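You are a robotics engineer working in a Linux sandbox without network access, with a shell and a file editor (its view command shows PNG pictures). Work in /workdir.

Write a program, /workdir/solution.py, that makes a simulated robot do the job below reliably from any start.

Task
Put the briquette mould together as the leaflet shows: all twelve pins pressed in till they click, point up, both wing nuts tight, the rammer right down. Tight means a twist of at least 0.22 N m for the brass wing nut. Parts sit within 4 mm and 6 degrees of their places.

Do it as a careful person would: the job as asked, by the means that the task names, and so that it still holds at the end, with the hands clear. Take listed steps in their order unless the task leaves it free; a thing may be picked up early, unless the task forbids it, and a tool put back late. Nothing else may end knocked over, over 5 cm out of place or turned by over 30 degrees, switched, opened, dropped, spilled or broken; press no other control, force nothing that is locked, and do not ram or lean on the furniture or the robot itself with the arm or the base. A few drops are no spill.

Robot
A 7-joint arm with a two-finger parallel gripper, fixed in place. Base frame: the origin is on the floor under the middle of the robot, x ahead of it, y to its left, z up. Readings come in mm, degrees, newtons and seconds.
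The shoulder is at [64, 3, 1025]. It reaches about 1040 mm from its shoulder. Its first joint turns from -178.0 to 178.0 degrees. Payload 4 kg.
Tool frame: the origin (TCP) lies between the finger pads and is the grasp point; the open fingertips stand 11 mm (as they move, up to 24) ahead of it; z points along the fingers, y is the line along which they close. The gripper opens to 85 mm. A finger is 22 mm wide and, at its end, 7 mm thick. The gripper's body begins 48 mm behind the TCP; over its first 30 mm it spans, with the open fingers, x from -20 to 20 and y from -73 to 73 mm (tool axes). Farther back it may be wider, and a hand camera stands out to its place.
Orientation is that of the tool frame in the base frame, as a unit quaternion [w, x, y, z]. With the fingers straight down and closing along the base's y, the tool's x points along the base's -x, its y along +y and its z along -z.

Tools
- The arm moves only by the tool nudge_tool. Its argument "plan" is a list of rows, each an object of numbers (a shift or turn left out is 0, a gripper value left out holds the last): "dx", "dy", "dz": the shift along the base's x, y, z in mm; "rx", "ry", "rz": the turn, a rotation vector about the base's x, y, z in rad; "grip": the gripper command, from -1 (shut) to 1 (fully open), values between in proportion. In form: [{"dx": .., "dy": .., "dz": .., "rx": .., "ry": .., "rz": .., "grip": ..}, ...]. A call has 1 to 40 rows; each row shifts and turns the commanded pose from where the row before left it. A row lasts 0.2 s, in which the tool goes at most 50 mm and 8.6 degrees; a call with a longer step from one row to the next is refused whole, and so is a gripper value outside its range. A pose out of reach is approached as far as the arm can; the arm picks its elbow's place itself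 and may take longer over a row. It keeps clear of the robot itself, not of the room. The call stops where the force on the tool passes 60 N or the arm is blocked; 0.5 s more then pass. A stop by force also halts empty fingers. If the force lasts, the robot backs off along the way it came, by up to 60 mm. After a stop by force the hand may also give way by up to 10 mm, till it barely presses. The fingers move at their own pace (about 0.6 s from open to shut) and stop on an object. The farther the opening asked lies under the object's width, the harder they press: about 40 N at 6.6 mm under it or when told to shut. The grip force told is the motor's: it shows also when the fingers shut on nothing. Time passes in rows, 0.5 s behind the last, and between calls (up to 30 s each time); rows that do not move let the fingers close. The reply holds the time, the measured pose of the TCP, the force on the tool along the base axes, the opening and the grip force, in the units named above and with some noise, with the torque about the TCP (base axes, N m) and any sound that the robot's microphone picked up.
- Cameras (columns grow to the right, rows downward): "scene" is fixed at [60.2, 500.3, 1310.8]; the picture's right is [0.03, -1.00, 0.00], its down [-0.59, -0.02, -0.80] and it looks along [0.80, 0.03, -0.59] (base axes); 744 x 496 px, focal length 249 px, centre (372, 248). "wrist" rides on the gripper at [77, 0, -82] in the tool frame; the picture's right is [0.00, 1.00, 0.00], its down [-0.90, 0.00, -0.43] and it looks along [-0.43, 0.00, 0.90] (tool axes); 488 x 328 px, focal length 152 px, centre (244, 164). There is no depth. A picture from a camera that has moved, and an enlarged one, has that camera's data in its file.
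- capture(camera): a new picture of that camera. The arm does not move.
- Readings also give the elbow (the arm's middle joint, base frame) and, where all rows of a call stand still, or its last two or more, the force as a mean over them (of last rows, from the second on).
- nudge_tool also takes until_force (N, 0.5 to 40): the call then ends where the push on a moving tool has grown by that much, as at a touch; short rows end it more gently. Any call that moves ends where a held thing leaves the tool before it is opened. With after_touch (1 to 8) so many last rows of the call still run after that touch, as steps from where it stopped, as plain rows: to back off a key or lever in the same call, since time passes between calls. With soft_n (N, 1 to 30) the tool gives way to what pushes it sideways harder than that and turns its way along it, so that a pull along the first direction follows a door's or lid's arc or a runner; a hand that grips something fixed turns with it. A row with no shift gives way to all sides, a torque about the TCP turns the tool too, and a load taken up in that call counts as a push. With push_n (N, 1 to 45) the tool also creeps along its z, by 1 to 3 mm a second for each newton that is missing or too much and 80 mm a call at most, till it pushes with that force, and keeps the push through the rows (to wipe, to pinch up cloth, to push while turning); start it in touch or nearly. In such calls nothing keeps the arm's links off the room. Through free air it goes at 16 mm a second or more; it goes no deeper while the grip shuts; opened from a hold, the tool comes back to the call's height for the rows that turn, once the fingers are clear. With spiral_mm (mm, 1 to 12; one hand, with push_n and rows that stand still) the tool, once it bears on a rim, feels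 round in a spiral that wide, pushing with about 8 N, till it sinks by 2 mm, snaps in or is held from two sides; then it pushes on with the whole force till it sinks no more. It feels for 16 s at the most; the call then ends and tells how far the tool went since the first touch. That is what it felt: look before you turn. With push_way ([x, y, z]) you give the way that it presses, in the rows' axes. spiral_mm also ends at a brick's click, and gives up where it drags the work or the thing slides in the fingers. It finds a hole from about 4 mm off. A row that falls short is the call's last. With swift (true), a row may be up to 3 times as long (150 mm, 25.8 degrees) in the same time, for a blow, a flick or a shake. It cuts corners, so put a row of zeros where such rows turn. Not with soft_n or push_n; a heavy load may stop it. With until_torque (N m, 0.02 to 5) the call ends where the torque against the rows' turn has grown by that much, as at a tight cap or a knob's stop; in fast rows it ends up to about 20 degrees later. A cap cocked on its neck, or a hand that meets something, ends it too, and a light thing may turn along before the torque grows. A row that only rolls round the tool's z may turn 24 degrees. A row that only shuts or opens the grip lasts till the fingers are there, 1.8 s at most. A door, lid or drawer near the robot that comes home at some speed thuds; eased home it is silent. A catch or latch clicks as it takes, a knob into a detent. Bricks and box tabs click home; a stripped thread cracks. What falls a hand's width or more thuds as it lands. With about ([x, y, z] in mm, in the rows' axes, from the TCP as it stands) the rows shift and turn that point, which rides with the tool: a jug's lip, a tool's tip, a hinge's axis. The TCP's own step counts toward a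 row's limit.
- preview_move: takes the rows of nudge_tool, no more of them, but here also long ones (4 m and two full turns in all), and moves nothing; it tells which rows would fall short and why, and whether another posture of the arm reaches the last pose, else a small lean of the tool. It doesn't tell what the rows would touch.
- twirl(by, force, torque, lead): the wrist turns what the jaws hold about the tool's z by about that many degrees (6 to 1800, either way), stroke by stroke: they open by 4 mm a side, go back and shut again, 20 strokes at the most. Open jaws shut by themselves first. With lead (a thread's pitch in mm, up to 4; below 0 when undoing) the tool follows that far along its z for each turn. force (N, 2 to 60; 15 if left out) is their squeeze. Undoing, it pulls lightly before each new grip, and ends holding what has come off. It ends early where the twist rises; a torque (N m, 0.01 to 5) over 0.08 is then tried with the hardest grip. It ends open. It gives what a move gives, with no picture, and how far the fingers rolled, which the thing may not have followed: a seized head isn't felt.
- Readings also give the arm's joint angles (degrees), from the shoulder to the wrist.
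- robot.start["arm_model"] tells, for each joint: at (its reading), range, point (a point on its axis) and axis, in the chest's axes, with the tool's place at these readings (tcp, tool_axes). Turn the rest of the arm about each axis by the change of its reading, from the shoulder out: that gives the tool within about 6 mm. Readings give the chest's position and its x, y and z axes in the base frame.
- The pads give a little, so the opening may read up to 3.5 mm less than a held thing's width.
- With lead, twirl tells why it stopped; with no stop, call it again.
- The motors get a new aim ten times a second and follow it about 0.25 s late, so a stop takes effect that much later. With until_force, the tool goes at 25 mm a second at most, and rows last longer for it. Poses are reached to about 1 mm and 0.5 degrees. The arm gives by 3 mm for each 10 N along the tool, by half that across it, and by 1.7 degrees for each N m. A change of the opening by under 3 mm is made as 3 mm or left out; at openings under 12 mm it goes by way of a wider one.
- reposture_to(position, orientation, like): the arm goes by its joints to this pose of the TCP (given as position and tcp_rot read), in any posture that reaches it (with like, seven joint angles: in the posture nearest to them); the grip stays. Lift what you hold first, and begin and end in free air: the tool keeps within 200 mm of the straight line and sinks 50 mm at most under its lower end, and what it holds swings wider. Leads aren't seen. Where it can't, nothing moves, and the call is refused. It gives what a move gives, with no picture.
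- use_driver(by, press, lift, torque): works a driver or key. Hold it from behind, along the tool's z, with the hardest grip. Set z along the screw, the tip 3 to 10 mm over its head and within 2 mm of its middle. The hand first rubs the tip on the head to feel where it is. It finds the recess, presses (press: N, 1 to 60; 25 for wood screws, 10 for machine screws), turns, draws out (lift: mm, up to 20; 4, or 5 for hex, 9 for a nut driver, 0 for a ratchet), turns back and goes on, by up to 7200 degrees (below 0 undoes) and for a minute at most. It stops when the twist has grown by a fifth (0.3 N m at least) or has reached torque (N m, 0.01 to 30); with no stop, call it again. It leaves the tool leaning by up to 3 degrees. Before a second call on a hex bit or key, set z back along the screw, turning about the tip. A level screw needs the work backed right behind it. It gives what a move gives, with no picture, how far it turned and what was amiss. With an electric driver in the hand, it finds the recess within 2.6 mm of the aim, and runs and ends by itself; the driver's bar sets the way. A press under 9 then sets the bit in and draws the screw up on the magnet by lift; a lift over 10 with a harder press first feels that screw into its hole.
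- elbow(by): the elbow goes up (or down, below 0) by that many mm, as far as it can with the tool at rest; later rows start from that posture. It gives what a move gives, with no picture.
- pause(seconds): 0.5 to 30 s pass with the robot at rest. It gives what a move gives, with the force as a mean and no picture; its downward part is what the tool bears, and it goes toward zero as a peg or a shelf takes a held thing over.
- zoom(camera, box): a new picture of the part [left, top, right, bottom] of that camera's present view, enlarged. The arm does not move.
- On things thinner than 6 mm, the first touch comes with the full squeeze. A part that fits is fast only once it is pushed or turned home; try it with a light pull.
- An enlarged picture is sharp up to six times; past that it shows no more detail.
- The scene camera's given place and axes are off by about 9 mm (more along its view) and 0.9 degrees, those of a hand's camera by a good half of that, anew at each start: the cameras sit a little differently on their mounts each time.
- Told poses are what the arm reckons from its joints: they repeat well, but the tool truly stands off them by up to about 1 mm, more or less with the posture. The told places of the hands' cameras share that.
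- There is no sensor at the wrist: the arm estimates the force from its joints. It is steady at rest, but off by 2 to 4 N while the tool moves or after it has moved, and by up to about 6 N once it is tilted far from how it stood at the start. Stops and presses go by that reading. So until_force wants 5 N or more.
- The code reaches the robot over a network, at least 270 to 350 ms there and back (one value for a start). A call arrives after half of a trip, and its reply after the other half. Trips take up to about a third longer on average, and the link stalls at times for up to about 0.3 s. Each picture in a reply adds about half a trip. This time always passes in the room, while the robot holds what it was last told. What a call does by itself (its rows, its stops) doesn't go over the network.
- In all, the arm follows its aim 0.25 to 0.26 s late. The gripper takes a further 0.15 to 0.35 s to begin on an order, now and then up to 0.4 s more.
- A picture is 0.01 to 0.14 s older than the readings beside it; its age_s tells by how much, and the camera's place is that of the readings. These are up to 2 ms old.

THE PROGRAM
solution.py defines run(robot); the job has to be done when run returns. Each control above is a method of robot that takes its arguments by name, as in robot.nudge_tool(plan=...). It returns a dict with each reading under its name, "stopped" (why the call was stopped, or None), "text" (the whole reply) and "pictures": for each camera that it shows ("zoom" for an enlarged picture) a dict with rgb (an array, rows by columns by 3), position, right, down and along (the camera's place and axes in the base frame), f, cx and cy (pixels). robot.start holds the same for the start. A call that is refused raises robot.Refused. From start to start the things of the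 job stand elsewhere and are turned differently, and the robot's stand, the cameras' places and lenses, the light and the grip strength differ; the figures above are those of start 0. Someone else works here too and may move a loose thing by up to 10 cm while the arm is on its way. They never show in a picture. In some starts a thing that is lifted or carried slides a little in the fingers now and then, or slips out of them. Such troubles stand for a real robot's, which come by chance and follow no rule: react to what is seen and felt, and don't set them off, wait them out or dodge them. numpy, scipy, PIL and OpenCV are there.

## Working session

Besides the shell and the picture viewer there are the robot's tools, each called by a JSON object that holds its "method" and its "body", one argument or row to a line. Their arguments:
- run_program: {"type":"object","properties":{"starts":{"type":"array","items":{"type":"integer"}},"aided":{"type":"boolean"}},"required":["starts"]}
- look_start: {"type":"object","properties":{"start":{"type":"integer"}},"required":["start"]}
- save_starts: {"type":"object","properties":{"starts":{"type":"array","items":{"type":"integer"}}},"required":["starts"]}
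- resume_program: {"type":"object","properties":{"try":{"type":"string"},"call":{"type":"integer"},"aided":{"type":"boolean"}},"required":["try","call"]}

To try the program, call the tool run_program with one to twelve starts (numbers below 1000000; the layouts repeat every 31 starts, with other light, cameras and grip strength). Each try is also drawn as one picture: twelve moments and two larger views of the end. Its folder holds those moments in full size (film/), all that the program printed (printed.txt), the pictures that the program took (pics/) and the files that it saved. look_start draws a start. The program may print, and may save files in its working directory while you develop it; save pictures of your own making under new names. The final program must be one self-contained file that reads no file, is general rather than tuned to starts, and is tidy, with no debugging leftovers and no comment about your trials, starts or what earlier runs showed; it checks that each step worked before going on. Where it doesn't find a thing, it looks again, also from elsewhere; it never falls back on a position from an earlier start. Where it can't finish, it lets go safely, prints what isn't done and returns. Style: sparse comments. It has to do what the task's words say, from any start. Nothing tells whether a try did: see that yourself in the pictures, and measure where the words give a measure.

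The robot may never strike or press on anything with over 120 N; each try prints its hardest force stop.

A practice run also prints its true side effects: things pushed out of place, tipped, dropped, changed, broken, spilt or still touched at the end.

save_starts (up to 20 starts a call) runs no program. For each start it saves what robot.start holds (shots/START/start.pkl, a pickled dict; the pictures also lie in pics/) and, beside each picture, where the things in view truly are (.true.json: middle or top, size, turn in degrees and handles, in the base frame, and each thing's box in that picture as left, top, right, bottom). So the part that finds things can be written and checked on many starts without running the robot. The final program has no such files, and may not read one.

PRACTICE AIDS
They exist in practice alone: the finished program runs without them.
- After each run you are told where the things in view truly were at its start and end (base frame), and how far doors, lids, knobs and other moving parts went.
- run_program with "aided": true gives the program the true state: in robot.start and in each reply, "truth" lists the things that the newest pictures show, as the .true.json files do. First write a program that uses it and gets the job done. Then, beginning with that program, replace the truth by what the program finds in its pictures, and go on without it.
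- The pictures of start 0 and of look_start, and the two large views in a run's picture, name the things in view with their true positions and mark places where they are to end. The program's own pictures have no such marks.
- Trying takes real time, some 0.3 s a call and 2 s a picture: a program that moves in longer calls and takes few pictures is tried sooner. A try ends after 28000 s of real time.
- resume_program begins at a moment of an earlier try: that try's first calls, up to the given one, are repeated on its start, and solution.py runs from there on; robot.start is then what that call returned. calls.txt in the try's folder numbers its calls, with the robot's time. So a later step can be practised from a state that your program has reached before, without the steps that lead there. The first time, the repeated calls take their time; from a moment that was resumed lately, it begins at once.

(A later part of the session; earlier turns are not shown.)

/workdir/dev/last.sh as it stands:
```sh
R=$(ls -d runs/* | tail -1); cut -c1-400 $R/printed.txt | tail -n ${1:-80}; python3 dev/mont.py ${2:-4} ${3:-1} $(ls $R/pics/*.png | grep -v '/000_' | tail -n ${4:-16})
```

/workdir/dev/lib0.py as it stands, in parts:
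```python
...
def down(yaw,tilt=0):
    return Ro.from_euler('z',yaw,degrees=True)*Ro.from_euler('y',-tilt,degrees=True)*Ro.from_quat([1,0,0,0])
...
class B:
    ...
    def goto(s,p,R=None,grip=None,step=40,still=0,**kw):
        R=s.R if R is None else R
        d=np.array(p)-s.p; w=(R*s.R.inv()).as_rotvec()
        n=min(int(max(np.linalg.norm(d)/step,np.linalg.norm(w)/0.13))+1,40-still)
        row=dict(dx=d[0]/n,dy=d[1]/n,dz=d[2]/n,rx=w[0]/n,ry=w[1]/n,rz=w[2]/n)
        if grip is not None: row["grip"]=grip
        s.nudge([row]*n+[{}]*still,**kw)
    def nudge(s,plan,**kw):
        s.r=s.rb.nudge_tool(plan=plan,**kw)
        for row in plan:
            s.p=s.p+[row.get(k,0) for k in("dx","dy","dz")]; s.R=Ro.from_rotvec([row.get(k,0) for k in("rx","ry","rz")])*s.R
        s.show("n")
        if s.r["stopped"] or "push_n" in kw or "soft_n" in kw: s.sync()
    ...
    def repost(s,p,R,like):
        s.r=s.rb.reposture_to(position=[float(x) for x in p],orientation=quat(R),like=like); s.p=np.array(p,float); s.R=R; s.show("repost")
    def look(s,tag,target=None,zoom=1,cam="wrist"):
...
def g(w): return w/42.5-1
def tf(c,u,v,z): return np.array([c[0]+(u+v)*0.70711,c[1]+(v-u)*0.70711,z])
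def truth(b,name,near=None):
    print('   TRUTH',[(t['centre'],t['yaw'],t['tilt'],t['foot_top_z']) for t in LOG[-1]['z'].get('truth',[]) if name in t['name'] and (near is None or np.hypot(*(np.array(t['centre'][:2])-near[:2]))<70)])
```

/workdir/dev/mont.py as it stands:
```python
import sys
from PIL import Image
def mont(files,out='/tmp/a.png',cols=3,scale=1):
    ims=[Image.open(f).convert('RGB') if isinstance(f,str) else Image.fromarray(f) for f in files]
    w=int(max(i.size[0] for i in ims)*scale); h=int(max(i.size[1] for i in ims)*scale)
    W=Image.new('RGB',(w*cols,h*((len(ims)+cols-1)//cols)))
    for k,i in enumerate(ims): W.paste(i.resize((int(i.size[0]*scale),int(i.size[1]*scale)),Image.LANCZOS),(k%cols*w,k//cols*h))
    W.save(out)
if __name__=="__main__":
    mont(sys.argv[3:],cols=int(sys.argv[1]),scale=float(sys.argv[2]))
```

```bash
cd /workdir; sh dev/last.sh 80 4 0.8
```

```text
repost 8.1 [568.6, 385.5, 999.6] e [-0.4  0.5 -0.4] [ 0.   0.  -0.2] F [-1.7, -0.2, 0.7] M [0.06, -0.16, 0.13] w 85.3 0.2  
n 10.1 [415.9, 468.6, 879.7] e [ 0.8 -0.3 -0.3] [-0.2 -0.1  0.2] F [-0.1, -2.1, 2.9] M [0.43, 0.07, -0.01] w 30.4 0.1  
n 11.1 [415.5, 468.8, 879.8] e [ 0.4 -0.1 -0.2] [-0.1  0.1  0.2] F [0.7, -2.9, 1.5] M [0.58, 0.17, 0.0] w 30.4 0.1  
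n 12.2 [415.4, 468.8, 879.8] e [ 0.3 -0.1 -0.2] [-0.1  0.1  0.2] F [0.7, -2.9, 1.5] M [0.59, 0.16, 0.0] w 30.4 0.1  
n 13.2 [415.5, 468.8, 879.8] e [ 0.4 -0.1 -0.2] [-0.1  0.1  0.2] F [0.7, -3.0, 1.5] M [0.58, 0.17, 0.0] w 30.4 0.1  
n 14.4 [415.1, 468.7, 836.2] e [-0.  -0.2  0.2] [-0.1  0.1  0.2] F [-1.0, -2.6, 0.7] M [0.47, -0.1, -0.02] w 30.4 0.1  
n 15.4 [415.5, 468.9, 835.9] e [ 0.4  0.  -0.1] [-0.1  0.1  0.2] F [-1.4, -2.9, 1.0] M [0.53, -0.13, 0.06] w 30.4 0.2  
n 16.4 [415.5, 468.9, 835.9] e [ 0.4  0.  -0.1] [-0.1  0.1  0.2] F [-1.4, -2.9, 1.0] M [0.51, -0.13, 0.06] w 30.4 0.0  
n 17.9 [415.5, 468.9, 835.9] e [ 0.4  0.  -0.1] [-0.1  0.1  0.2] F [-1.3, -2.9, 1.0] M [0.52, -0.13, 0.07] w 11.9 39.3  
n 19.1 [414.9, 469.1, 899.8] e [-0.2  0.2 -0.2] [-0.1  0.1  0.2] F [0.0, -1.4, 0.2] M [0.24, 0.05, -0.13] w 11.9 39.9  
n 20.8 [415.4, 469.1, 959.4] e [ 0.3  0.2 -0.6] [-0.1  0.1  0.2] F [-1.6, 0.6, -0.6] M [0.03, -0.22, -0.06] w 11.9 40.2  
n 23.4 [556.8, 389.6, 960.5] e [-0.7  0.6  0.5] [-0.1 -0.   0.1] F [-2.2, -2.1, 0.0] M [0.38, -0.36, -0.19] w 11.9 39.5  
n 25.6 [558.0, 388.9, 865.0] e [ 0.5 -0.1 -0. ] [-0.1 -0.   0. ] F [-2.3, 0.3, -0.3] M [0.05, -0.21, 0.01] w 11.9 39.6  
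n 26.6 [557.8, 389.1, 864.9] e [ 0.3  0.1 -0.1] [-0.1 -0.   0. ] F [-2.3, 0.2, -0.3] M [0.06, -0.2, -0.01] w 11.9 39.9  
n 27.7 [557.9, 389.1, 865.0] e [ 0.4  0.1 -0. ] [-0.1 -0.   0. ] F [-2.3, 0.2, -0.2] M [0.04, -0.21, 0.0] w 11.9 40.1  
n 29.1 [558.3, 389.4, 860.4] e [0.8 0.4 0.4] [-0.1 -0.   0. ] F [-0.2, -1.2, -0.4] M [0.27, 0.1, 0.17] w 11.9 39.8  
n 30.1 [558.3, 389.4, 860.1] e [0.5 0.4 0.1] [-0.1 -0.   0. ] F [-0.2, -1.2, -0.3] M [0.28, 0.08, 0.18] w 11.9 40.1  
n 31.2 [559.3, 389.2, 859.9] e [ 1.2  0.2 -0.1] [-0.1 -0.   0. ] F [-0.3, -1.4, 0.0] M [0.31, 0.07, 0.1] w 11.9 39.7  
n 32.2 [558.0, 389.4, 861.0] e [0.5 0.4 1. ] [-0.1 -0.   0. ] F [-1.0, -1.2, -1.1] M [0.27, -0.06, 0.0] w 11.9 39.6  
n 34.3 [558.4, 389.4, 856.7] e [ 0.9  0.4 -0.3] [-0.1 -0.   0. ] F [-1.2, -1.8, 2.2] M [0.38, -0.05, 0.09] w 11.6 39.9  
n 36.0 [558.3, 389.4, 853.9] e [ 0.8  0.4 -0.1] [-0.1 -0.   0. ] F [-2.2, 0.0, -0.6] M [0.15, -0.19, 0.09] w 11.6 40.0  
n 37.7 [558.4, 389.5, 851.5] e [0.9 0.5 0.5] [-0.1 -0.   0. ] F [-2.6, -2.0, 1.1] M [0.4, -0.27, 0.17] w 11.6 39.6  
n 39.3 [558.2, 389.4, 850.0] e [0.7 0.4 2. ] [-0.1 -0.   0. ] F [-2.7, -1.9, 4.3] M [0.32, -0.24, 0.19] w 11.6 39.8  
n 41.0 [558.6, 389.8, 846.4] e [1.1 0.8 1.4] [-0.1 -0.   0. ] F [-1.9, -1.8, 4.3] M [0.45, -0.3, 0.12] w 11.6 39.6  
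n 42.6 [558.6, 389.7, 845.9] e [1.1 0.7 3.9] [0. 0. 0.] F [-2.6, -0.7, 5.8] M [0.26, -0.25, 0.11] w 11.6 40.1  
n 44.2 [558.7, 389.5, 844.8] e [1.2 0.5 5.8] [0.1 0.  0. ] F [-3.4, -0.7, 8.8] M [0.28, -0.15, 0.12] w 11.6 39.3  
n 45.8 [559.3, 389.9, 843.9] e [1.8 0.9 7.9] [ 0.2 -0.2  0. ] F [-2.4, -0.1, 12.5] M [0.23, -0.16, 0.14] w 11.6 39.9  
n 47.4 [559.0, 389.7, 839.6] e [1.5 0.7 6.6] [ 0.2 -0.3  0.1] F [-1.1, -1.0, 10.3] M [0.44, -0.05, 0.15] w 11.6 39.5  ['heard: snap']
n 49.1 [559.0, 389.7, 839.6] e [1.5 0.7 9.6] [ 0.2 -0.4  0.1] F [-2.0, -1.6, 14.1] M [0.37, 0.0, 0.14] w 11.6 39.9  
n 50.7 [559.1, 390.0, 839.5] e [ 1.6  1.  12.5] [ 0.2 -0.4  0.1] F [-2.9, -2.3, 18.0] M [0.32, 0.06, 0.17] w 11.6 39.8  
n 52.3 [560.0, 391.0, 839.4] e [ 2.5  2.  15.4] [ 0.5 -0.5  0. ] F [-2.3, -2.2, 20.3] M [0.35, 0.12, 0.12] w 11.6 39.7  
   TRUTH [([559.0, 390.0, 793.0], -56.0, 3, [751.0, 836.0])]
n 54.7 [560.6, 391.6, 839.0] e [ 3.1  2.6 15. ] [ 0.5 -0.5  0. ] F [-2.3, -2.4, -0.5] M [0.45, -0.22, 0.05] w 20.9 0.1  
n 56.0 [557.9, 388.7, 883.7] e [ 0.4 -0.3 -0.3] [0. 0. 0.] F [-0.6, 0.1, -0.4] M [0.16, 0.05, 0.04] w 20.9 0.1  
   TRUTH [([558.0, 390.0, 794.0], -56.0, 2, [751.0, 836.0])]
```

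View /tmp/a.png

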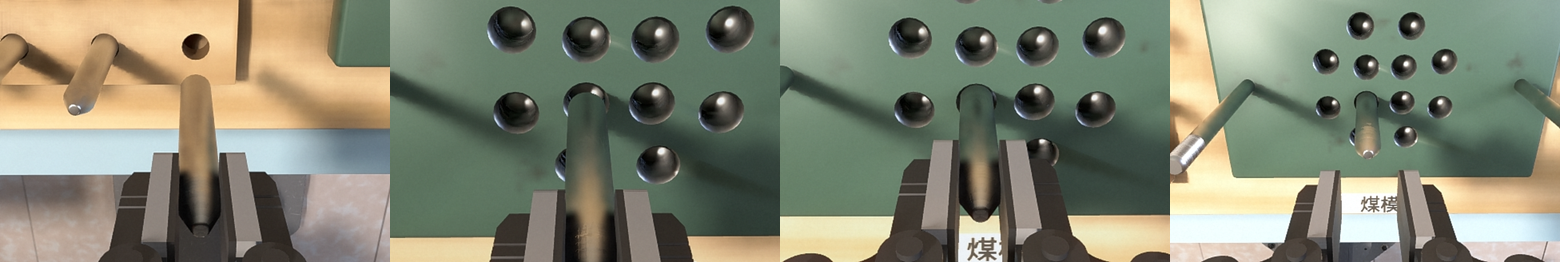

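```bash
cd /workdir; cat dev/lib0.py - > solution.py <<'EOF'
PAT=[(-10.607,-10.607),(-10.607,10.607),(10.607,-10.607),(10.607,10.607)]+[(36*np.cos(a),36*np.sin(a)) for a in np.radians(22.5+45*np.arange(8))]
def run(robot):
    b=B(robot)
    rack=np.mean([t["centre"] for t in robot.start["truth"] if "pin" in t["name"]],0)
    base=tf(rack,233.7,4.8,0)
    b.repost([base[0],base[1],1000],down(45),[37,20,0,80,0,80,8])
    slots=[(44*(1.5-i),50*(j-1)) for i in range(4) for j in range(3)]
    for k,(s,h) in enumerate(zip(slots,PAT)):
        print("PIN",k)
        b.goto(tf(rack,*s,880),down(45),grip=g(30))
        b.goto(tf(rack,*s,835))
        b.nudge([dict(grip=-1)])
        b.goto(tf(rack,*s,965))
        b.goto(tf(base,*h,965))
        b.goto(tf(base,*h,860),still=1)
        m=k%3
        if m==0:
            b.nudge([dict(dz=-3)]*16,until_force=22)
        if m==1:
            b.goto(tf(base,*h,845),step=3)
            b.nudge([{}]*8,push_n=20)
        if m==2:
            b.goto(tf(base,*h,845),step=3)
            b.nudge([dict(dz=-4,dx=-0.7,dy=-0.5)]*6)
        z=b.r["position"][2]
        if k>=3: b.goto(tf(base,*h,z),down(45),still=1)
        b.nudge([dict(grip=g(16))])
        b.goto(tf(base,*h,900),down(45))
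        if k in(2,11): b.look("in",tf(base,0,0,800),3); truth(b,"pin",base)
    b.goto(tf(base,0,-77,920),down(45),grip=1)
    b.look("top",tf(base,0,0,830),3)
    b.goto([330,480,1130],down(0),grip=g(12))
    b.look("fing",[330,480,1130],5,cam="scene")
EOF
```

```text
(no output)
```

{"method": "run_program", "body": {
  "starts": [0],
  "aided": true
}}

```text
start 0: the program ran to its end; ended at 252 s after 132 calls; force stops 2, the hardest at 68 N; side effects: none; picture: runs/007_start0/film.png
truly, at the start (base frame, mm): briquette lifter middle [725.0, 237.0, 767.0], turned -45.0 degrees; mould barrel middle [924.0, 195.0, 784.0], turned -51.0 degrees; coal rammer middle [517.0, 704.0, 805.0], turned -73.0 degrees; core pin middle [322.0, 562.0, 789.0], turned -45.0 degrees; core pin middle [353.0, 531.0, 789.0], turned -45.0 degrees; core pin middle [384.0, 500.0, 789.0], turned -45.0 degrees; core pin middle [415.0, 469.0, 789.0], turned -45.0 degrees; core pin middle [357.0, 598.0, 789.0], turned -45.0 degrees; core pin middle [388.0, 567.0, 789.0], turned -45.0 degrees; core pin middle [419.0, 535.0, 789.0], turned -45.0 degrees; core pin middle [450.0, 504.0, 789.0], turned -45.0 degrees; core pin middle [392.0, 633.0, 789.0], turned -45.0 degrees; core pin middle [423.0, 602.0, 789.0], turned -45.0 degrees; core pin middle [454.0, 571.0, 789.0], turned -45.0 degrees; core pin middle [486.0, 540.0, 789.0], turned -45.0 degrees; brass wing nut middle [751.0, 35.0, 746.0], turned 120.0 degrees
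truly, at the end (base frame, mm): briquette lifter middle [718.0, 242.0, 767.0], turned -45.0 degrees; mould barrel middle [918.0, 200.0, 784.0], turned -52.0 degrees; coal rammer middle [511.0, 709.0, 805.0], turned -73.0 degrees; core pin middle [314.0, 569.0, 789.0], turned -34.0 degrees; core pin middle [585.0, 421.0, 809.0], turned -39.0 degrees; core pin middle [536.0, 418.0, 794.0], turned -44.0 degrees; core pin middle [504.0, 417.0, 794.0], turned -47.0 degrees; core pin middle [559.0, 356.0, 809.0], turned -30.0 degrees; core pin middle [601.0, 396.0, 773.0], turned -121.0 degrees; core pin middle [554.0, 403.0, 794.0], turned -43.0 degrees; core pin middle [521.0, 432.0, 794.0], turned -35.0 degrees; core pin middle [564.0, 322.0, 773.0], turned -38.0 degrees; core pin middle [525.0, 413.0, 790.0], turned -78.0 degrees; core pin middle [554.0, 431.0, 794.0], turned -59.0 degrees; core pin middle [519.0, 401.0, 794.0], turned -44.0 degrees; brass wing nut middle [751.0, 35.0, 746.0], turned 120.0 degrees
.3] [-0.1 -0.  -0.1] F [-2.1, -2.6, -0.8] M [0.38, -0.28, -0.16] w 11.6 40.0  
n 235.4 [585.1, 353.3, 884.0] e [-0.9 -2.6 24. ] [ 0.9 -0.1  0.2] F [-2.0, -2.1, 3.2] M [0.12, -0.08, -0.02] w 11.6 39.7 stopped in row 3: the force on the tool passed its limit at 68 N (the readings are from after the stop); the commanded pose is now the measured one ['stops so far: 1, the hardest at 68 N', 'stopped in row 3: the force on the tool passed its limit at 68 N (the readings are from after the stop); the commanded pose is now the measured one']
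n 239.2 [586.5, 354.2, 883.9] e [ 0.5 -1.7 38.9] [0.6 0.1 0.3] F [-3.2, -3.9, 4.6] M [0.32, -0.26, -0.04] w 11.6 39.6 stopped in row 14: the force on the tool passed its limit at 63 N (the readings are from after the stop); the commanded pose is now the measured one ['stops so far: 2, the hardest at 68 N', 'stopped in row 14: the force on the tool passed its limit at 63 N (the readings are from after the stop); the commanded pose is now the measured one']
n 241.2 [586.2, 353.8, 883.7] e [ 3.9  2.6 23.8] [ 1.1 -0.9  0.1] F [-4.5, -4.2, 35.0] M [0.23, 0.11, -0.03] w 11.6 40.0  ['stops so far: 2, the hardest at 68 N']
n 242.6 [586.6, 354.9, 884.1] e [ 0.6 -1.   0.4] [-0.1  0.2 -0.1] F [-2.3, -5.0, 6.1] M [0.41, -0.11, -0.09] w 11.6 39.8  ['stops so far: 2, the hardest at 68 N']
n 245.2 [586.5, 354.9, 884.1] e [ 0.5 -1.   0.4] [-0.   0.1  0. ] F [-0.9, -2.3, 1.3] M [0.39, -0.16, -0.14] w 15.7 0.1  ['stops so far: 2, the hardest at 68 N']
n 246.3 [586.4, 356.0, 897.5] e [ 0.4  0.1 -2.5] [-0.1  0.2  0. ] F [-0.4, -0.4, -0.1] M [0.19, -0.11, -0.11] w 15.7 0.1  ['stops so far: 2, the hardest at 68 N']
   TRUTH [([585.0, 421.0, 809.0], -39.0, 0, [767.0, 852.0]), ([536.0, 418.0, 794.0], -44.0, 1, [751.0, 836.0]), ([559.0, 356.0, 809.0], -30.0, 0, [767.0, 852.0]), ([601.0, 396.0, 773.0], -121.0, 90, [765.0, 780.0]), ([554.0, 403.0, 794.0], -43.0, 0, [751.0, 836.0]), ([521.0, 432.0, 794.0], -35.0, 2, [751.0, 836.0]), ([564.0, 322.0, 773.0], -38.0, 90, [765.0, 780.0]), ([525.0, 413.0, 790.0], -78.0, 65, [765.0, 814.0]), ([554.0, 431.0, 794.0], -59.0, 1, [751.0, 836.0]), ([519.0, 401.0, 794.0], -44.0, 3, [751.0, 836.0])]
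n 248.5 [517.9, 334.6, 918.1] e [ 0.1 -0.1 -1.9] [-0.  -0.3  0. ] F [-0.6, -2.8, 0.6] M [0.53, -0.02, -0.07] w 85.3 0.1  ['stops so far: 2, the hardest at 68 N']
n 251.4 [329.8, 480.8, 1128.5] e [-0.2  0.8 -1.5] [-0.2 -0.2 -0.2] F [-0.6, -2.9, -0.3] M [0.57, -0.13, -0.1] w 11.6 0.0  ['stops so far: 2, the hardest at 68 N']
```

```bash
cd /workdir; sh dev/last.sh 200 2 1 | awk '/PIN/{c=0} {c++; if(c==1||c>7) print}' | cut -c1-220
```

```text
repost 8.2 [572.3, 389.4, 999.2] e [ 0.1  0.3 -0.8] [-0.2 -0.1 -0.1] F [-2.3, -0.9, 0.7] M [0.18, -0.25, 0.19] w 85.3 0.2  
PIN 0
n 21.6 [559.3, 390.9, 838.1] e [ 2.1  1.8 26.1] [ 0.4 -0.6 -0.1] F [-1.5, -1.0, 1.3] M [0.13, -0.07, 0.03] w 11.9 40.0 stopped in row 14: the force on the tool changed by as much as was asked; the commanded pose now lies
n 23.4 [559.3, 391.0, 838.1] e [0.  0.1 0. ] [-0. -0.  0.] F [-0.8, -0.3, 0.5] M [0.15, -0.07, 0.03] w 15.7 0.1  
n 24.7 [557.7, 388.7, 899.7] e [ 0.5 -0.4 -0.3] [-0.   0.1  0. ] F [-1.8, -0.1, 0.3] M [0.23, -0.2, 0.01] w 15.7 0.1  
PIN 1
n 36.2 [573.2, 404.9, 845.5] e [1.  0.8 0.5] [-0.1  0.2  0. ] F [-1.4, -0.4, 4.6] M [0.18, -0.16, 0.04] w 11.9 39.8  
n 38.6 [574.6, 406.1, 838.8] e [ 2.4  2.  -6.2] [ 0.4 -0.4  0. ] F [-1.5, -0.9, 19.4] M [0.01, 0.04, 0.06] w 11.6 40.3  ['heard: snap']
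n 40.9 [574.9, 406.0, 838.9] e [ 0.3 -0.1  0.1] [ 0.   0.  -0.1] F [-0.6, -1.2, 1.3] M [0.21, -0.13, 0.01] w 15.7 0.0  
n 42.1 [569.9, 402.4, 886.0] e [ -2.3  -1.7 -14. ] [-0.4  0.4 -0.1] F [0.9, -1.4, -0.6] M [0.32, 0.26, 0.0] w 15.7 0.1  
PIN 2
n 53.9 [570.8, 372.0, 834.6] e [ -1.4  -2.1 -10.4] [-0.4  0.3 -0.1] F [-3.1, -2.7, 5.4] M [0.16, -0.23, 0.16] w 11.9 39.5  
n 55.9 [570.4, 371.6, 824.7] e [2.4 0.5 3.7] [ 0.1 -0.3 -0.1] F [-3.7, -2.8, 23.6] M [0.14, -0.11, 0.08] w 11.9 39.7  ['heard: snap']
n 57.7 [571.7, 370.6, 824.9] e [ 3.7 -0.5  3.9] [ 0.3 -0.4 -0.1] F [0.6, -4.8, 2.2] M [0.47, 0.02, -0.06] w 15.1 0.1  
n 59.0 [569.7, 372.5, 886.2] e [ -2.5  -1.6 -13.8] [-0.4  0.6 -0.1] F [-0.8, -1.2, -1.7] M [0.24, 0.08, 0.03] w 15.7 0.1  
   TRUTH [([556.0, 390.0, 794.0], -46.0, 2, [751.0, 837.0]), ([573.0, 405.0, 794.0], -35.0, 2, [751.0, 836.0]), ([573.0, 374.0, 794.0], -45.0, 1, [751.0, 836.0])]
PIN 3
n 73.4 [587.0, 387.8, 824.7] e [-0.2 -1.3 12.7] [-0.   0.1 -0.2] F [1.7, -2.8, 1.3] M [0.62, -0.09, 0.14] w 11.9 39.9 stopped in row 13: the force on the tool changed by as much as was asked; the commanded pose now lies 
n 74.7 [586.9, 388.0, 824.7] e [-0.3 -1.1  0. ] [-0.2  0.2 -0.2] F [2.6, -3.6, 1.0] M [0.59, -0.09, 0.15] w 11.9 39.8  
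n 76.1 [586.9, 387.6, 824.9] e [-0.3 -1.5  0.2] [-0.2  0.3  0.2] F [1.0, -3.0, 1.1] M [0.35, -0.19, -0.04] w 15.1 0.2  
n 77.3 [584.9, 389.4, 899.6] e [-2.3  0.3 -0.4] [-0.3  0.4  0.3] F [-1.1, -0.9, 2.0] M [0.15, -0.01, -0.17] w 15.7 0.0  
PIN 4
n 89.7 [604.3, 374.5, 848.0] e [-1.2 -0.9  3. ] [-0.3  0.   0.2] F [1.8, -0.6, 5.2] M [0.2, 0.03, 0.11] w 11.9 39.7  
n 92.2 [605.9, 375.6, 837.9] e [ 0.4  0.2 -7.1] [-0.1 -0.1  0.2] F [-2.3, -3.8, 18.7] M [0.2, -0.02, 0.13] w 11.9 40.3  ['heard: snap']
n 93.4 [605.8, 375.5, 837.8] e [ 0.3  0.1 -0.1] [ 0.  -0.4  0.2] F [-1.4, -3.1, 18.2] M [0.26, -0.08, 0.11] w 11.9 39.7  
n 95.3 [606.7, 375.0, 837.9] e [ 1.2 -0.4  0. ] [-0.1 -0.4  0.2] F [-0.2, -1.7, 2.6] M [0.15, -0.12, 0.03] w 15.7 0.0  
n 96.6 [603.0, 374.4, 885.7] e [ -2.5  -1.  -14.3] [-0.5  0.5  0.3] F [-0.9, -1.9, 0.1] M [0.37, -0.05, -0.06] w 15.7 0.1  
PIN 5
n 109.2 [605.4, 402.9, 843.4] e [-0.1 -0.  -1.6] [0.1 0.  0. ] F [-1.8, -3.7, 17.0] M [0.34, -0.03, -0.01] w 11.6 39.5  ['heard: snap']
n 111.3 [604.6, 401.9, 827.9] e [3.3 2.  6.9] [ 0.7 -0.7  0. ] F [-1.6, -2.0, 24.3] M [0.35, -0.35, 0.07] w 11.6 40.0  
n 112.5 [605.6, 402.5, 828.0] e [ 0.1 -0.4  0.1] [ 0.   0.  -0.1] F [-2.2, -4.3, 18.5] M [0.16, 0.05, 0.01] w 11.6 39.7  
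n 114.4 [605.5, 402.5, 826.9] e [ 0.  -0.4 -1. ] [-0.1 -0.1  0. ] F [-0.8, -2.1, -1.2] M [0.46, -0.09, -0.01] w 15.7 0.0  
n 115.5 [602.8, 402.2, 886.2] e [ -2.7  -0.7 -13.8] [-0.4  0.8  0. ] F [-0.5, -1.0, -0.5] M [0.35, 0.08, 0.01] w 15.7 0.1  
PIN 6
n 130.6 [585.0, 422.5, 841.6] e [-1.   0.1 29.6] [-0.3  0.4  0. ] F [-0.9, -1.3, 0.2] M [0.23, 0.09, -0.1] w 11.9 40.2 stopped in row 8: the force on the tool changed by as much as was asked; the commanded pose now lies 
n 131.8 [584.4, 421.0, 841.7] e [-1.6 -1.4  0.1] [-0.2  0.5  0. ] F [-0.6, -1.5, 0.2] M [0.31, 0.22, -0.15] w 11.9 39.8  
n 133.3 [584.3, 420.8, 841.5] e [-1.7 -1.6 -0.1] [-0.   0.1  0. ] F [-0.6, -2.6, -0.2] M [0.39, 0.1, -0.18] w 15.7 0.1  
n 134.6 [584.2, 420.9, 900.8] e [-1.8 -1.5  0.8] [0.1 0.  0. ] F [-0.4, -1.1, -0.2] M [0.29, 0.05, -0.01] w 15.7 0.1  
PIN 7
n 147.7 [559.2, 423.9, 859.8] e [ 0.7  1.5 14.8] [ 0.7 -0.5  0. ] F [0.0, -4.5, 18.5] M [0.23, 0.12, 0.02] w 11.9 39.7  
n 150.1 [559.5, 424.0, 859.7] e [ 1.   1.6 14.7] [ 0.8 -0.5  0. ] F [-0.6, -4.1, 18.2] M [0.25, 0.11, 0.04] w 11.9 40.1  
n 151.4 [558.3, 423.7, 860.2] e [-0.2  1.3  0.5] [ 0.2 -0.3  0. ] F [2.0, -2.1, 17.5] M [0.43, 0.41, 0.0] w 11.9 39.9  
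n 153.3 [558.7, 424.3, 860.0] e [0.2 1.9 0.3] [ 0.3 -0.1  0.2] F [0.7, -2.9, 3.0] M [0.55, 0.24, -0.01] w 15.7 0.1  
n 155.2 [555.3, 420.4, 884.2] e [ -3.2  -2.  -15.8] [-0.8  0.8  0.2] F [1.0, -2.1, 0.9] M [0.39, 0.23, -0.09] w 15.7 0.0  
PIN 8
n 168.4 [539.4, 400.7, 837.2] e [ 0.4 -2.2 -7.8] [ 0.2 -0.3 -0.2] F [-6.6, -10.9, 38.9] M [0.49, 0.19, 0.11] w 11.9 39.7  
n 170.4 [538.3, 398.9, 817.4] e [ 3.5 -1.  -3.6] [ 0.6 -0.6 -0.3] F [-3.6, -7.2, 41.7] M [0.32, 0.18, 0.11] w 11.9 39.6  
n 171.7 [538.7, 399.3, 816.0] e [-0.3 -3.6 -1.4] [ 0.2 -0.3 -0.3] F [-12.2, -15.0, 47.7] M [0.31, 0.32, 0.11] w 11.9 39.6  
n 174.7 [538.7, 398.5, 816.9] e [-0.3 -4.4 -0.5] [-0.7 -0.5 -0.4] F [-3.3, -2.4, 2.8] M [-0.02, -0.5, 0.04] w 14.8 0.1  
n 176.1 [535.2, 399.0, 864.3] e [ -3.8  -3.9 -35.7] [-0.7  0.6  0.2] F [-0.3, -3.2, -2.0] M [0.53, 0.1, -0.06] w 15.7 0.1  
PIN 9
n 193.8 [536.1, 371.5, 818.5] e [-2.9 -3.9  6.5] [0.4 0.5 0.5] F [-1.9, -2.5, 3.4] M [0.29, 0.12, 0.04] w 29.6 25.7 stopped in row 8: the force on the tool changed by as much as was asked; the commanded pose now lies on 
n 195.0 [537.0, 373.0, 819.5] e [-2.  -2.4  1. ] [-1.   0.2  0. ] F [-5.7, -7.4, 5.2] M [0.55, 0.05, 0.19] w 29.6 25.8  
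n 201.7 [536.1, 371.8, 819.5] e [-2.9 -3.6  1. ] [-1.   0.2  0.2] F [-1.5, -3.7, 1.0] M [0.49, 0.12, 0.01] w 29.6 25.5  
n 203.1 [539.0, 375.3, 899.5] e [ 0.  -0.1 -0.5] [-1.   0.3 -0.4] F [-1.6, -1.0, -0.7] M [0.17, -0.18, -0.01] w 29.6 25.9  
PIN 10
n 216.2 [559.0, 357.7, 855.1] e [ 0.5  1.8 10.1] [-0.9 -0.2 -0.4] F [-1.1, -2.1, 13.8] M [0.08, 0.22, 0.08] w 11.6 39.6  
n 218.6 [559.2, 357.6, 855.1] e [ 0.7  1.7 10.1] [-0.7 -0.3 -0.6] F [-3.4, -3.8, 19.8] M [0.11, 0.28, 0.03] w 11.6 39.9  
n 219.8 [559.8, 356.7, 855.1] e [1.3 0.8 0. ] [ 0.1 -0.3 -0.1] F [-2.3, -2.0, 18.7] M [0.24, 0.01, 0.0] w 11.6 39.7  
n 221.8 [559.7, 356.5, 855.0] e [ 1.2  0.6 -0.1] [ 0.1 -0.3 -0.1] F [-0.3, -1.3, 1.4] M [0.19, 0.06, 0.0] w 15.7 0.0  
n 223.1 [556.9, 354.0, 886.9] e [ -1.6  -1.9 -13.1] [-0.3  0.2 -0.1] F [0.6, -2.1, -1.8] M [0.42, 0.18, -0.18] w 15.7 0.0  
PIN 11
n 239.2 [586.5, 354.2, 883.9] e [ 0.5 -1.7 38.9] [0.6 0.1 0.3] F [-3.2, -3.9, 4.6] M [0.32, -0.26, -0.04] w 11.6 39.6 stopped in row 14: the force on the tool passed its limit at 63 N (the readings are from after the sto
n 241.2 [586.2, 353.8, 883.7] e [ 3.9  2.6 23.8] [ 1.1 -0.9  0.1] F [-4.5, -4.2, 35.0] M [0.23, 0.11, -0.03] w 11.6 40.0  ['stops so far: 2, the hardest at 68 N']
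n 242.6 [586.6, 354.9, 884.1] e [ 0.6 -1.   0.4] [-0.1  0.2 -0.1] F [-2.3, -5.0, 6.1] M [0.41, -0.11, -0.09] w 11.6 39.8  ['stops so far: 2, the hardest at 68 N']
n 245.2 [586.5, 354.9, 884.1] e [ 0.5 -1.   0.4] [-0.   0.1  0. ] F [-0.9, -2.3, 1.3] M [0.39, -0.16, -0.14] w 15.7 0.1  ['stops so far: 2, the hardest at 68 N']
n 246.3 [586.4, 356.0, 897.5] e [ 0.4  0.1 -2.5] [-0.1  0.2  0. ] F [-0.4, -0.4, -0.1] M [0.19, -0.11, -0.11] w 15.7 0.1  ['stops so far: 2, the hardest at 68 N']
   TRUTH [([585.0, 421.0, 809.0], -39.0, 0, [767.0, 852.0]), ([536.0, 418.0, 794.0], -44.0, 1, [751.0, 836.0]), ([559.0, 356.0, 809.0], -30.0, 0, [767.0, 852.0]), ([601.0, 396.0, 773.0], -121.0, 90, [765.0, 780.0]), ([55
n 248.5 [517.9, 334.6, 918.1] e [ 0.1 -0.1 -1.9] [-0.  -0.3  0. ] F [-0.6, -2.8, 0.6] M [0.53, -0.02, -0.07] w 85.3 0.1  ['stops so far: 2, the hardest at 68 N']
n 251.4 [329.8, 480.8, 1128.5] e [-0.2  0.8 -1.5] [-0.2 -0.2 -0.2] F [-0.6, -2.9, -0.3] M [0.57, -0.13, -0.1] w 11.6 0.0  ['stops so far: 2, the hardest at 68 N']
```

View /tmp/a.png

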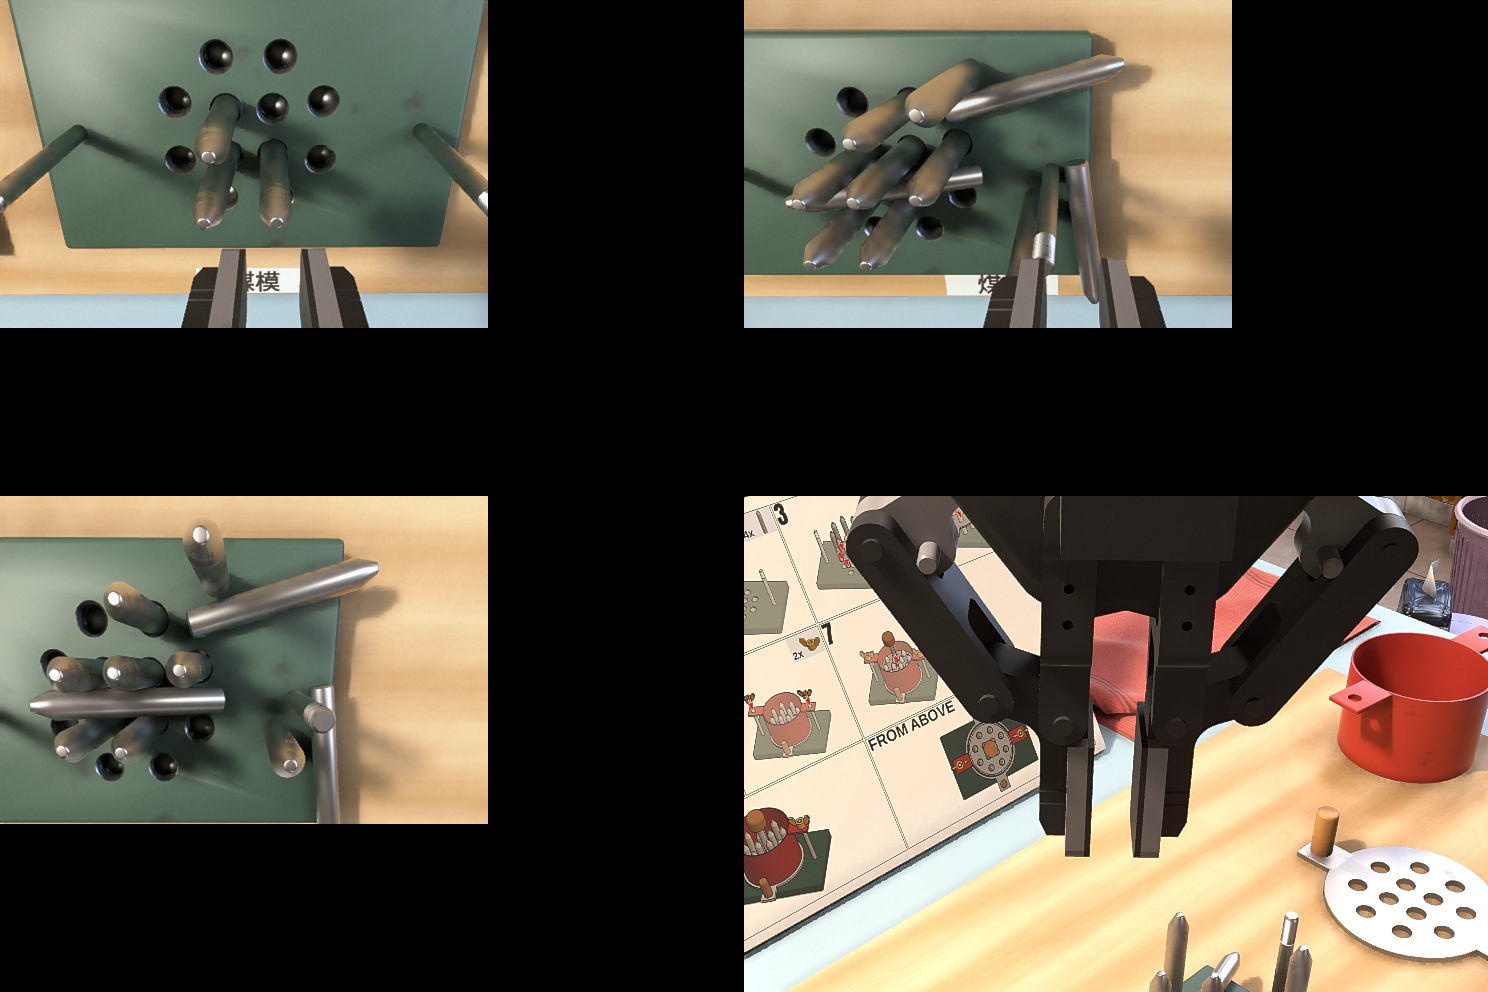

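```bash
cd /workdir; awk '/PIN 0/,/PIN 1/' runs/007_start0/printed.txt | sed -n 8,8p; awk '/PIN 3/,/PIN 7/' runs/007_start0/printed.txt | sed 's/stopped in row \([0-9]*\): the force on the tool changed[^[]*/STOP \1 /; s/.stopped in row[^]]*//' | cut -c1-200
```

```text
n 21.6 [559.3, 390.9, 838.1] e [ 2.1  1.8 26.1] [ 0.4 -0.6 -0.1] F [-1.5, -1.0, 1.3] M [0.13, -0.07, 0.03] w 11.9 40.0 stopped in row 14: the force on the tool changed by as much as was asked; the commanded pose now lies on the row's line, as far along as the tool got ['heard: snap', "stopped in row 14: the force on the tool changed by as much as was asked; the commanded pose now lies on the row's line, as far along as the tool got"]
PIN 3
n 61.8 [382.1, 498.0, 866.1] e [ -1.7  -2.1 -13.9] [-0.5  0.5 -0.2] F [-0.1, 0.6, 0.9] M [0.04, -0.05, -0.12] w 29.6 0.1  
n 63.0 [382.0, 498.7, 820.9] e [ -1.8  -1.4 -14.1] [-0.4  0.7 -0.1] F [-1.4, -1.7, 0.0] M [0.44, -0.09, -0.09] w 29.6 0.1  
n 64.4 [382.1, 498.5, 821.1] e [ -1.7  -1.6 -13.9] [-0.4  0.6 -0.1] F [-1.4, -2.0, 0.0] M [0.44, -0.11, -0.11] w 11.9 39.7  
n 66.1 [381.6, 498.5, 951.1] e [ -2.2  -1.6 -13.9] [-0.4  0.7 -0.1] F [0.6, -1.7, -1.7] M [0.28, 0.24, -0.13] w 11.9 39.5  
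n 68.2 [585.5, 387.6, 950.9] e [ -1.7  -1.5 -14.1] [-0.3  0.7 -0.1] F [-0.3, -0.8, 0.9] M [0.12, -0.06, 0.01] w 11.9 39.6  
n 69.9 [585.2, 387.7, 846.1] e [ -2.   -1.4 -13.9] [-0.4  0.6 -0.1] F [-1.9, -0.8, -0.3] M [0.21, -0.25, -0.03] w 11.9 39.7  
n 73.4 [587.0, 387.8, 824.7] e [-0.2 -1.3 12.7] [-0.   0.1 -0.2] F [1.7, -2.8, 1.3] M [0.62, -0.09, 0.14] w 11.9 39.9 STOP 13 ['heard: snap', ]
n 74.7 [586.9, 388.0, 824.7] e [-0.3 -1.1  0. ] [-0.2  0.2 -0.2] F [2.6, -3.6, 1.0] M [0.59, -0.09, 0.15] w 11.9 39.8  
n 76.1 [586.9, 387.6, 824.9] e [-0.3 -1.5  0.2] [-0.2  0.3  0.2] F [1.0, -3.0, 1.1] M [0.35, -0.19, -0.04] w 15.1 0.2  
n 77.3 [584.9, 389.4, 899.6] e [-2.3  0.3 -0.4] [-0.3  0.4  0.3] F [-1.1, -0.9, 2.0] M [0.15, -0.01, -0.17] w 15.7 0.0  
PIN 4
n 79.4 [418.0, 534.8, 879.0] e [-1.1 -0.6 -1. ] [-0.4  0.2  0.1] F [-0.5, -2.7, -0.8] M [0.38, -0.11, -0.04] w 29.6 0.1  
n 80.7 [417.6, 535.4, 833.9] e [-1.5 -0.  -1.1] [-0.3  0.4  0.2] F [1.0, -0.6, 2.6] M [0.29, 0.32, 0.11] w 29.6 0.1  
n 82.2 [417.7, 535.3, 834.4] e [-1.4 -0.1 -0.6] [-0.3  0.4  0.2] F [0.7, -0.1, 2.0] M [0.19, 0.26, 0.07] w 11.9 40.1  
n 83.8 [417.4, 534.5, 963.9] e [-1.7 -0.9 -1.1] [-0.4  0.4  0.2] F [-2.1, -1.8, -0.6] M [0.28, -0.18, 0.04] w 11.9 39.9  
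n 86.1 [604.2, 374.4, 963.9] e [-1.3 -1.  -1.1] [-0.4  0.3  0.2] F [-0.2, 0.7, -1.5] M [-0.07, 0.05, -0.05] w 11.9 39.6  
n 87.7 [603.4, 374.3, 859.8] e [-2.1 -1.1 -0.2] [-0.3  0.4  0.2] F [-1.3, -0.8, 0.7] M [0.23, -0.06, -0.09] w 11.9 39.4  
n 89.7 [604.3, 374.5, 848.0] e [-1.2 -0.9  3. ] [-0.3  0.   0.2] F [1.8, -0.6, 5.2] M [0.2, 0.03, 0.11] w 11.9 39.7  
n 92.2 [605.9, 375.6, 837.9] e [ 0.4  0.2 -7.1] [-0.1 -0.1  0.2] F [-2.3, -3.8, 18.7] M [0.2, -0.02, 0.13] w 11.9 40.3  ['heard: snap']
n 93.4 [605.8, 375.5, 837.8] e [ 0.3  0.1 -0.1] [ 0.  -0.4  0.2] F [-1.4, -3.1, 18.2] M [0.26, -0.08, 0.11] w 11.9 39.7  
n 95.3 [606.7, 375.0, 837.9] e [ 1.2 -0.4  0. ] [-0.1 -0.4  0.2] F [-0.2, -1.7, 2.6] M [0.15, -0.12, 0.03] w 15.7 0.0  
n 96.6 [603.0, 374.4, 885.7] e [ -2.5  -1.  -14.3] [-0.5  0.5  0.3] F [-0.9, -1.9, 0.1] M [0.37, -0.05, -0.06] w 15.7 0.1  
PIN 5
n 98.8 [453.0, 569.4, 865.5] e [ -1.5  -1.4 -14.5] [-0.5  0.4  0.2] F [0.3, -0.9, -0.2] M [0.15, 0.13, -0.06] w 29.6 0.0  
n 100.0 [451.8, 569.9, 820.8] e [ -2.7  -0.9 -14.2] [-0.5  0.5  0.2] F [-1.2, -0.4, 1.3] M [0.1, -0.04, 0.12] w 29.6 0.0  
n 101.6 [452.0, 569.5, 820.5] e [ -2.5  -1.3 -14.5] [-0.5  0.5  0.2] F [-1.1, -0.8, 1.6] M [0.06, -0.1, 0.11] w 11.9 39.8  
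n 103.4 [452.1, 569.5, 950.4] e [ -2.4  -1.3 -14.6] [-0.5  0.5  0.2] F [0.6, -1.3, -1.1] M [0.23, 0.15, -0.07] w 11.6 39.8  
n 105.5 [602.9, 402.0, 950.8] e [ -2.6  -0.9 -14.2] [-0.2  0.7  0. ] F [-1.9, -2.1, 1.5] M [0.44, -0.2, -0.01] w 11.6 40.0  
n 107.2 [604.0, 401.6, 849.0] e [ -1.5  -1.3 -11. ] [-0.2  0.4  0. ] F [-1.7, -1.6, 7.1] M [0.23, -0.2, 0.03] w 11.6 39.8  
n 109.2 [605.4, 402.9, 843.4] e [-0.1 -0.  -1.6] [0.1 0.  0. ] F [-1.8, -3.7, 17.0] M [0.34, -0.03, -0.01] w 11.6 39.5  ['heard: snap']
n 111.3 [604.6, 401.9, 827.9] e [3.3 2.  6.9] [ 0.7 -0.7  0. ] F [-1.6, -2.0, 24.3] M [0.35, -0.35, 0.07] w 11.6 40.0  
n 112.5 [605.6, 402.5, 828.0] e [ 0.1 -0.4  0.1] [ 0.   0.  -0.1] F [-2.2, -4.3, 18.5] M [0.16, 0.05, 0.01] w 11.6 39.7  
n 114.4 [605.5, 402.5, 826.9] e [ 0.  -0.4 -1. ] [-0.1 -0.1  0. ] F [-0.8, -2.1, -1.2] M [0.46, -0.09, -0.01] w 15.7 0.0  
n 115.5 [602.8, 402.2, 886.2] e [ -2.7  -0.7 -13.8] [-0.4  0.8  0. ] F [-0.5, -1.0, -0.5] M [0.35, 0.08, 0.01] w 15.7 0.1  
PIN 6
n 118.4 [350.5, 530.0, 865.8] e [ -2.2  -1.2 -14.2] [-0.1  0.8  0. ] F [-0.7, -1.7, -0.3] M [0.28, -0.08, -0.09] w 30.4 0.1  
n 119.7 [351.2, 530.0, 821.3] e [ -1.5  -1.2 -13.7] [-0.4  0.6  0. ] F [-1.4, 0.0, -0.1] M [0.04, 0.04, -0.12] w 30.4 0.0  
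n 121.1 [345.0, 533.8, 821.9] e [ -7.7   2.6 -13.1] [0.3 1.5 0.4] F [-6.6, 1.4, -0.8] M [0.79, 0.15, -0.12] w 11.9 39.8  
n 122.7 [350.3, 530.0, 951.4] e [ -2.4  -1.2 -13.6] [-0.5  0.7  0.1] F [-0.7, -2.2, -0.6] M [0.47, 0.01, -0.11] w 11.9 40.2  
n 125.7 [582.7, 421.7, 950.4] e [ -3.3  -0.7 -14.6] [-0.5  0.5  0. ] F [-2.2, -1.8, -1.1] M [0.27, -0.32, -0.1] w 11.9 40.2  
n 128.1 [583.3, 421.1, 845.8] e [ -2.7  -1.3 -14.2] [-0.5  0.5  0. ] F [-0.4, -1.8, -0.4] M [0.42, 0.13, -0.04] w 11.9 40.1  
n 130.6 [585.0, 422.5, 841.6] e [-1.   0.1 29.6] [-0.3  0.4  0. ] F [-0.9, -1.3, 0.2] M [0.23, 0.09, -0.1] w 11.9 40.2 STOP 8 []
n 131.8 [584.4, 421.0, 841.7] e [-1.6 -1.4  0.1] [-0.2  0.5  0. ] F [-0.6, -1.5, 0.2] M [0.31, 0.22, -0.15] w 11.9 39.8  
n 133.3 [584.3, 420.8, 841.5] e [-1.7 -1.6 -0.1] [-0.   0.1  0. ] F [-0.6, -2.6, -0.2] M [0.39, 0.1, -0.18] w 15.7 0.1  
n 134.6 [584.2, 420.9, 900.8] e [-1.8 -1.5  0.8] [0.1 0.  0. ] F [-0.4, -1.1, -0.2] M [0.29, 0.05, -0.01] w 15.7 0.1  
PIN 7
```

```bash
cd /workdir; ls runs/007_start0/film; python3 - <<'EOF'
import glob,sys; sys.path.insert(0,'dev')
from PIL import Image
from mont import mont
import numpy as np
fs=sorted(glob.glob('runs/007_start0/film/*.png')); print(Image.open(fs[0]).size)
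W,H=Image.open(fs[0]).size; k=W/744
mont([np.array(Image.open(f).convert('RGB').crop((int(230*k),int(190*k),int(550*k),int(480*k)))) for f in fs],cols=4,scale=1.3/k)
EOF
```

```text
00_0s.png
01_22s.png
02_41s.png
03_58s.png
04_73s.png
05_92s.png
06_111s.png
07_133s.png
08_158s.png
09_190s.png
10_226s.png
11_252s.png
(640, 400)
```

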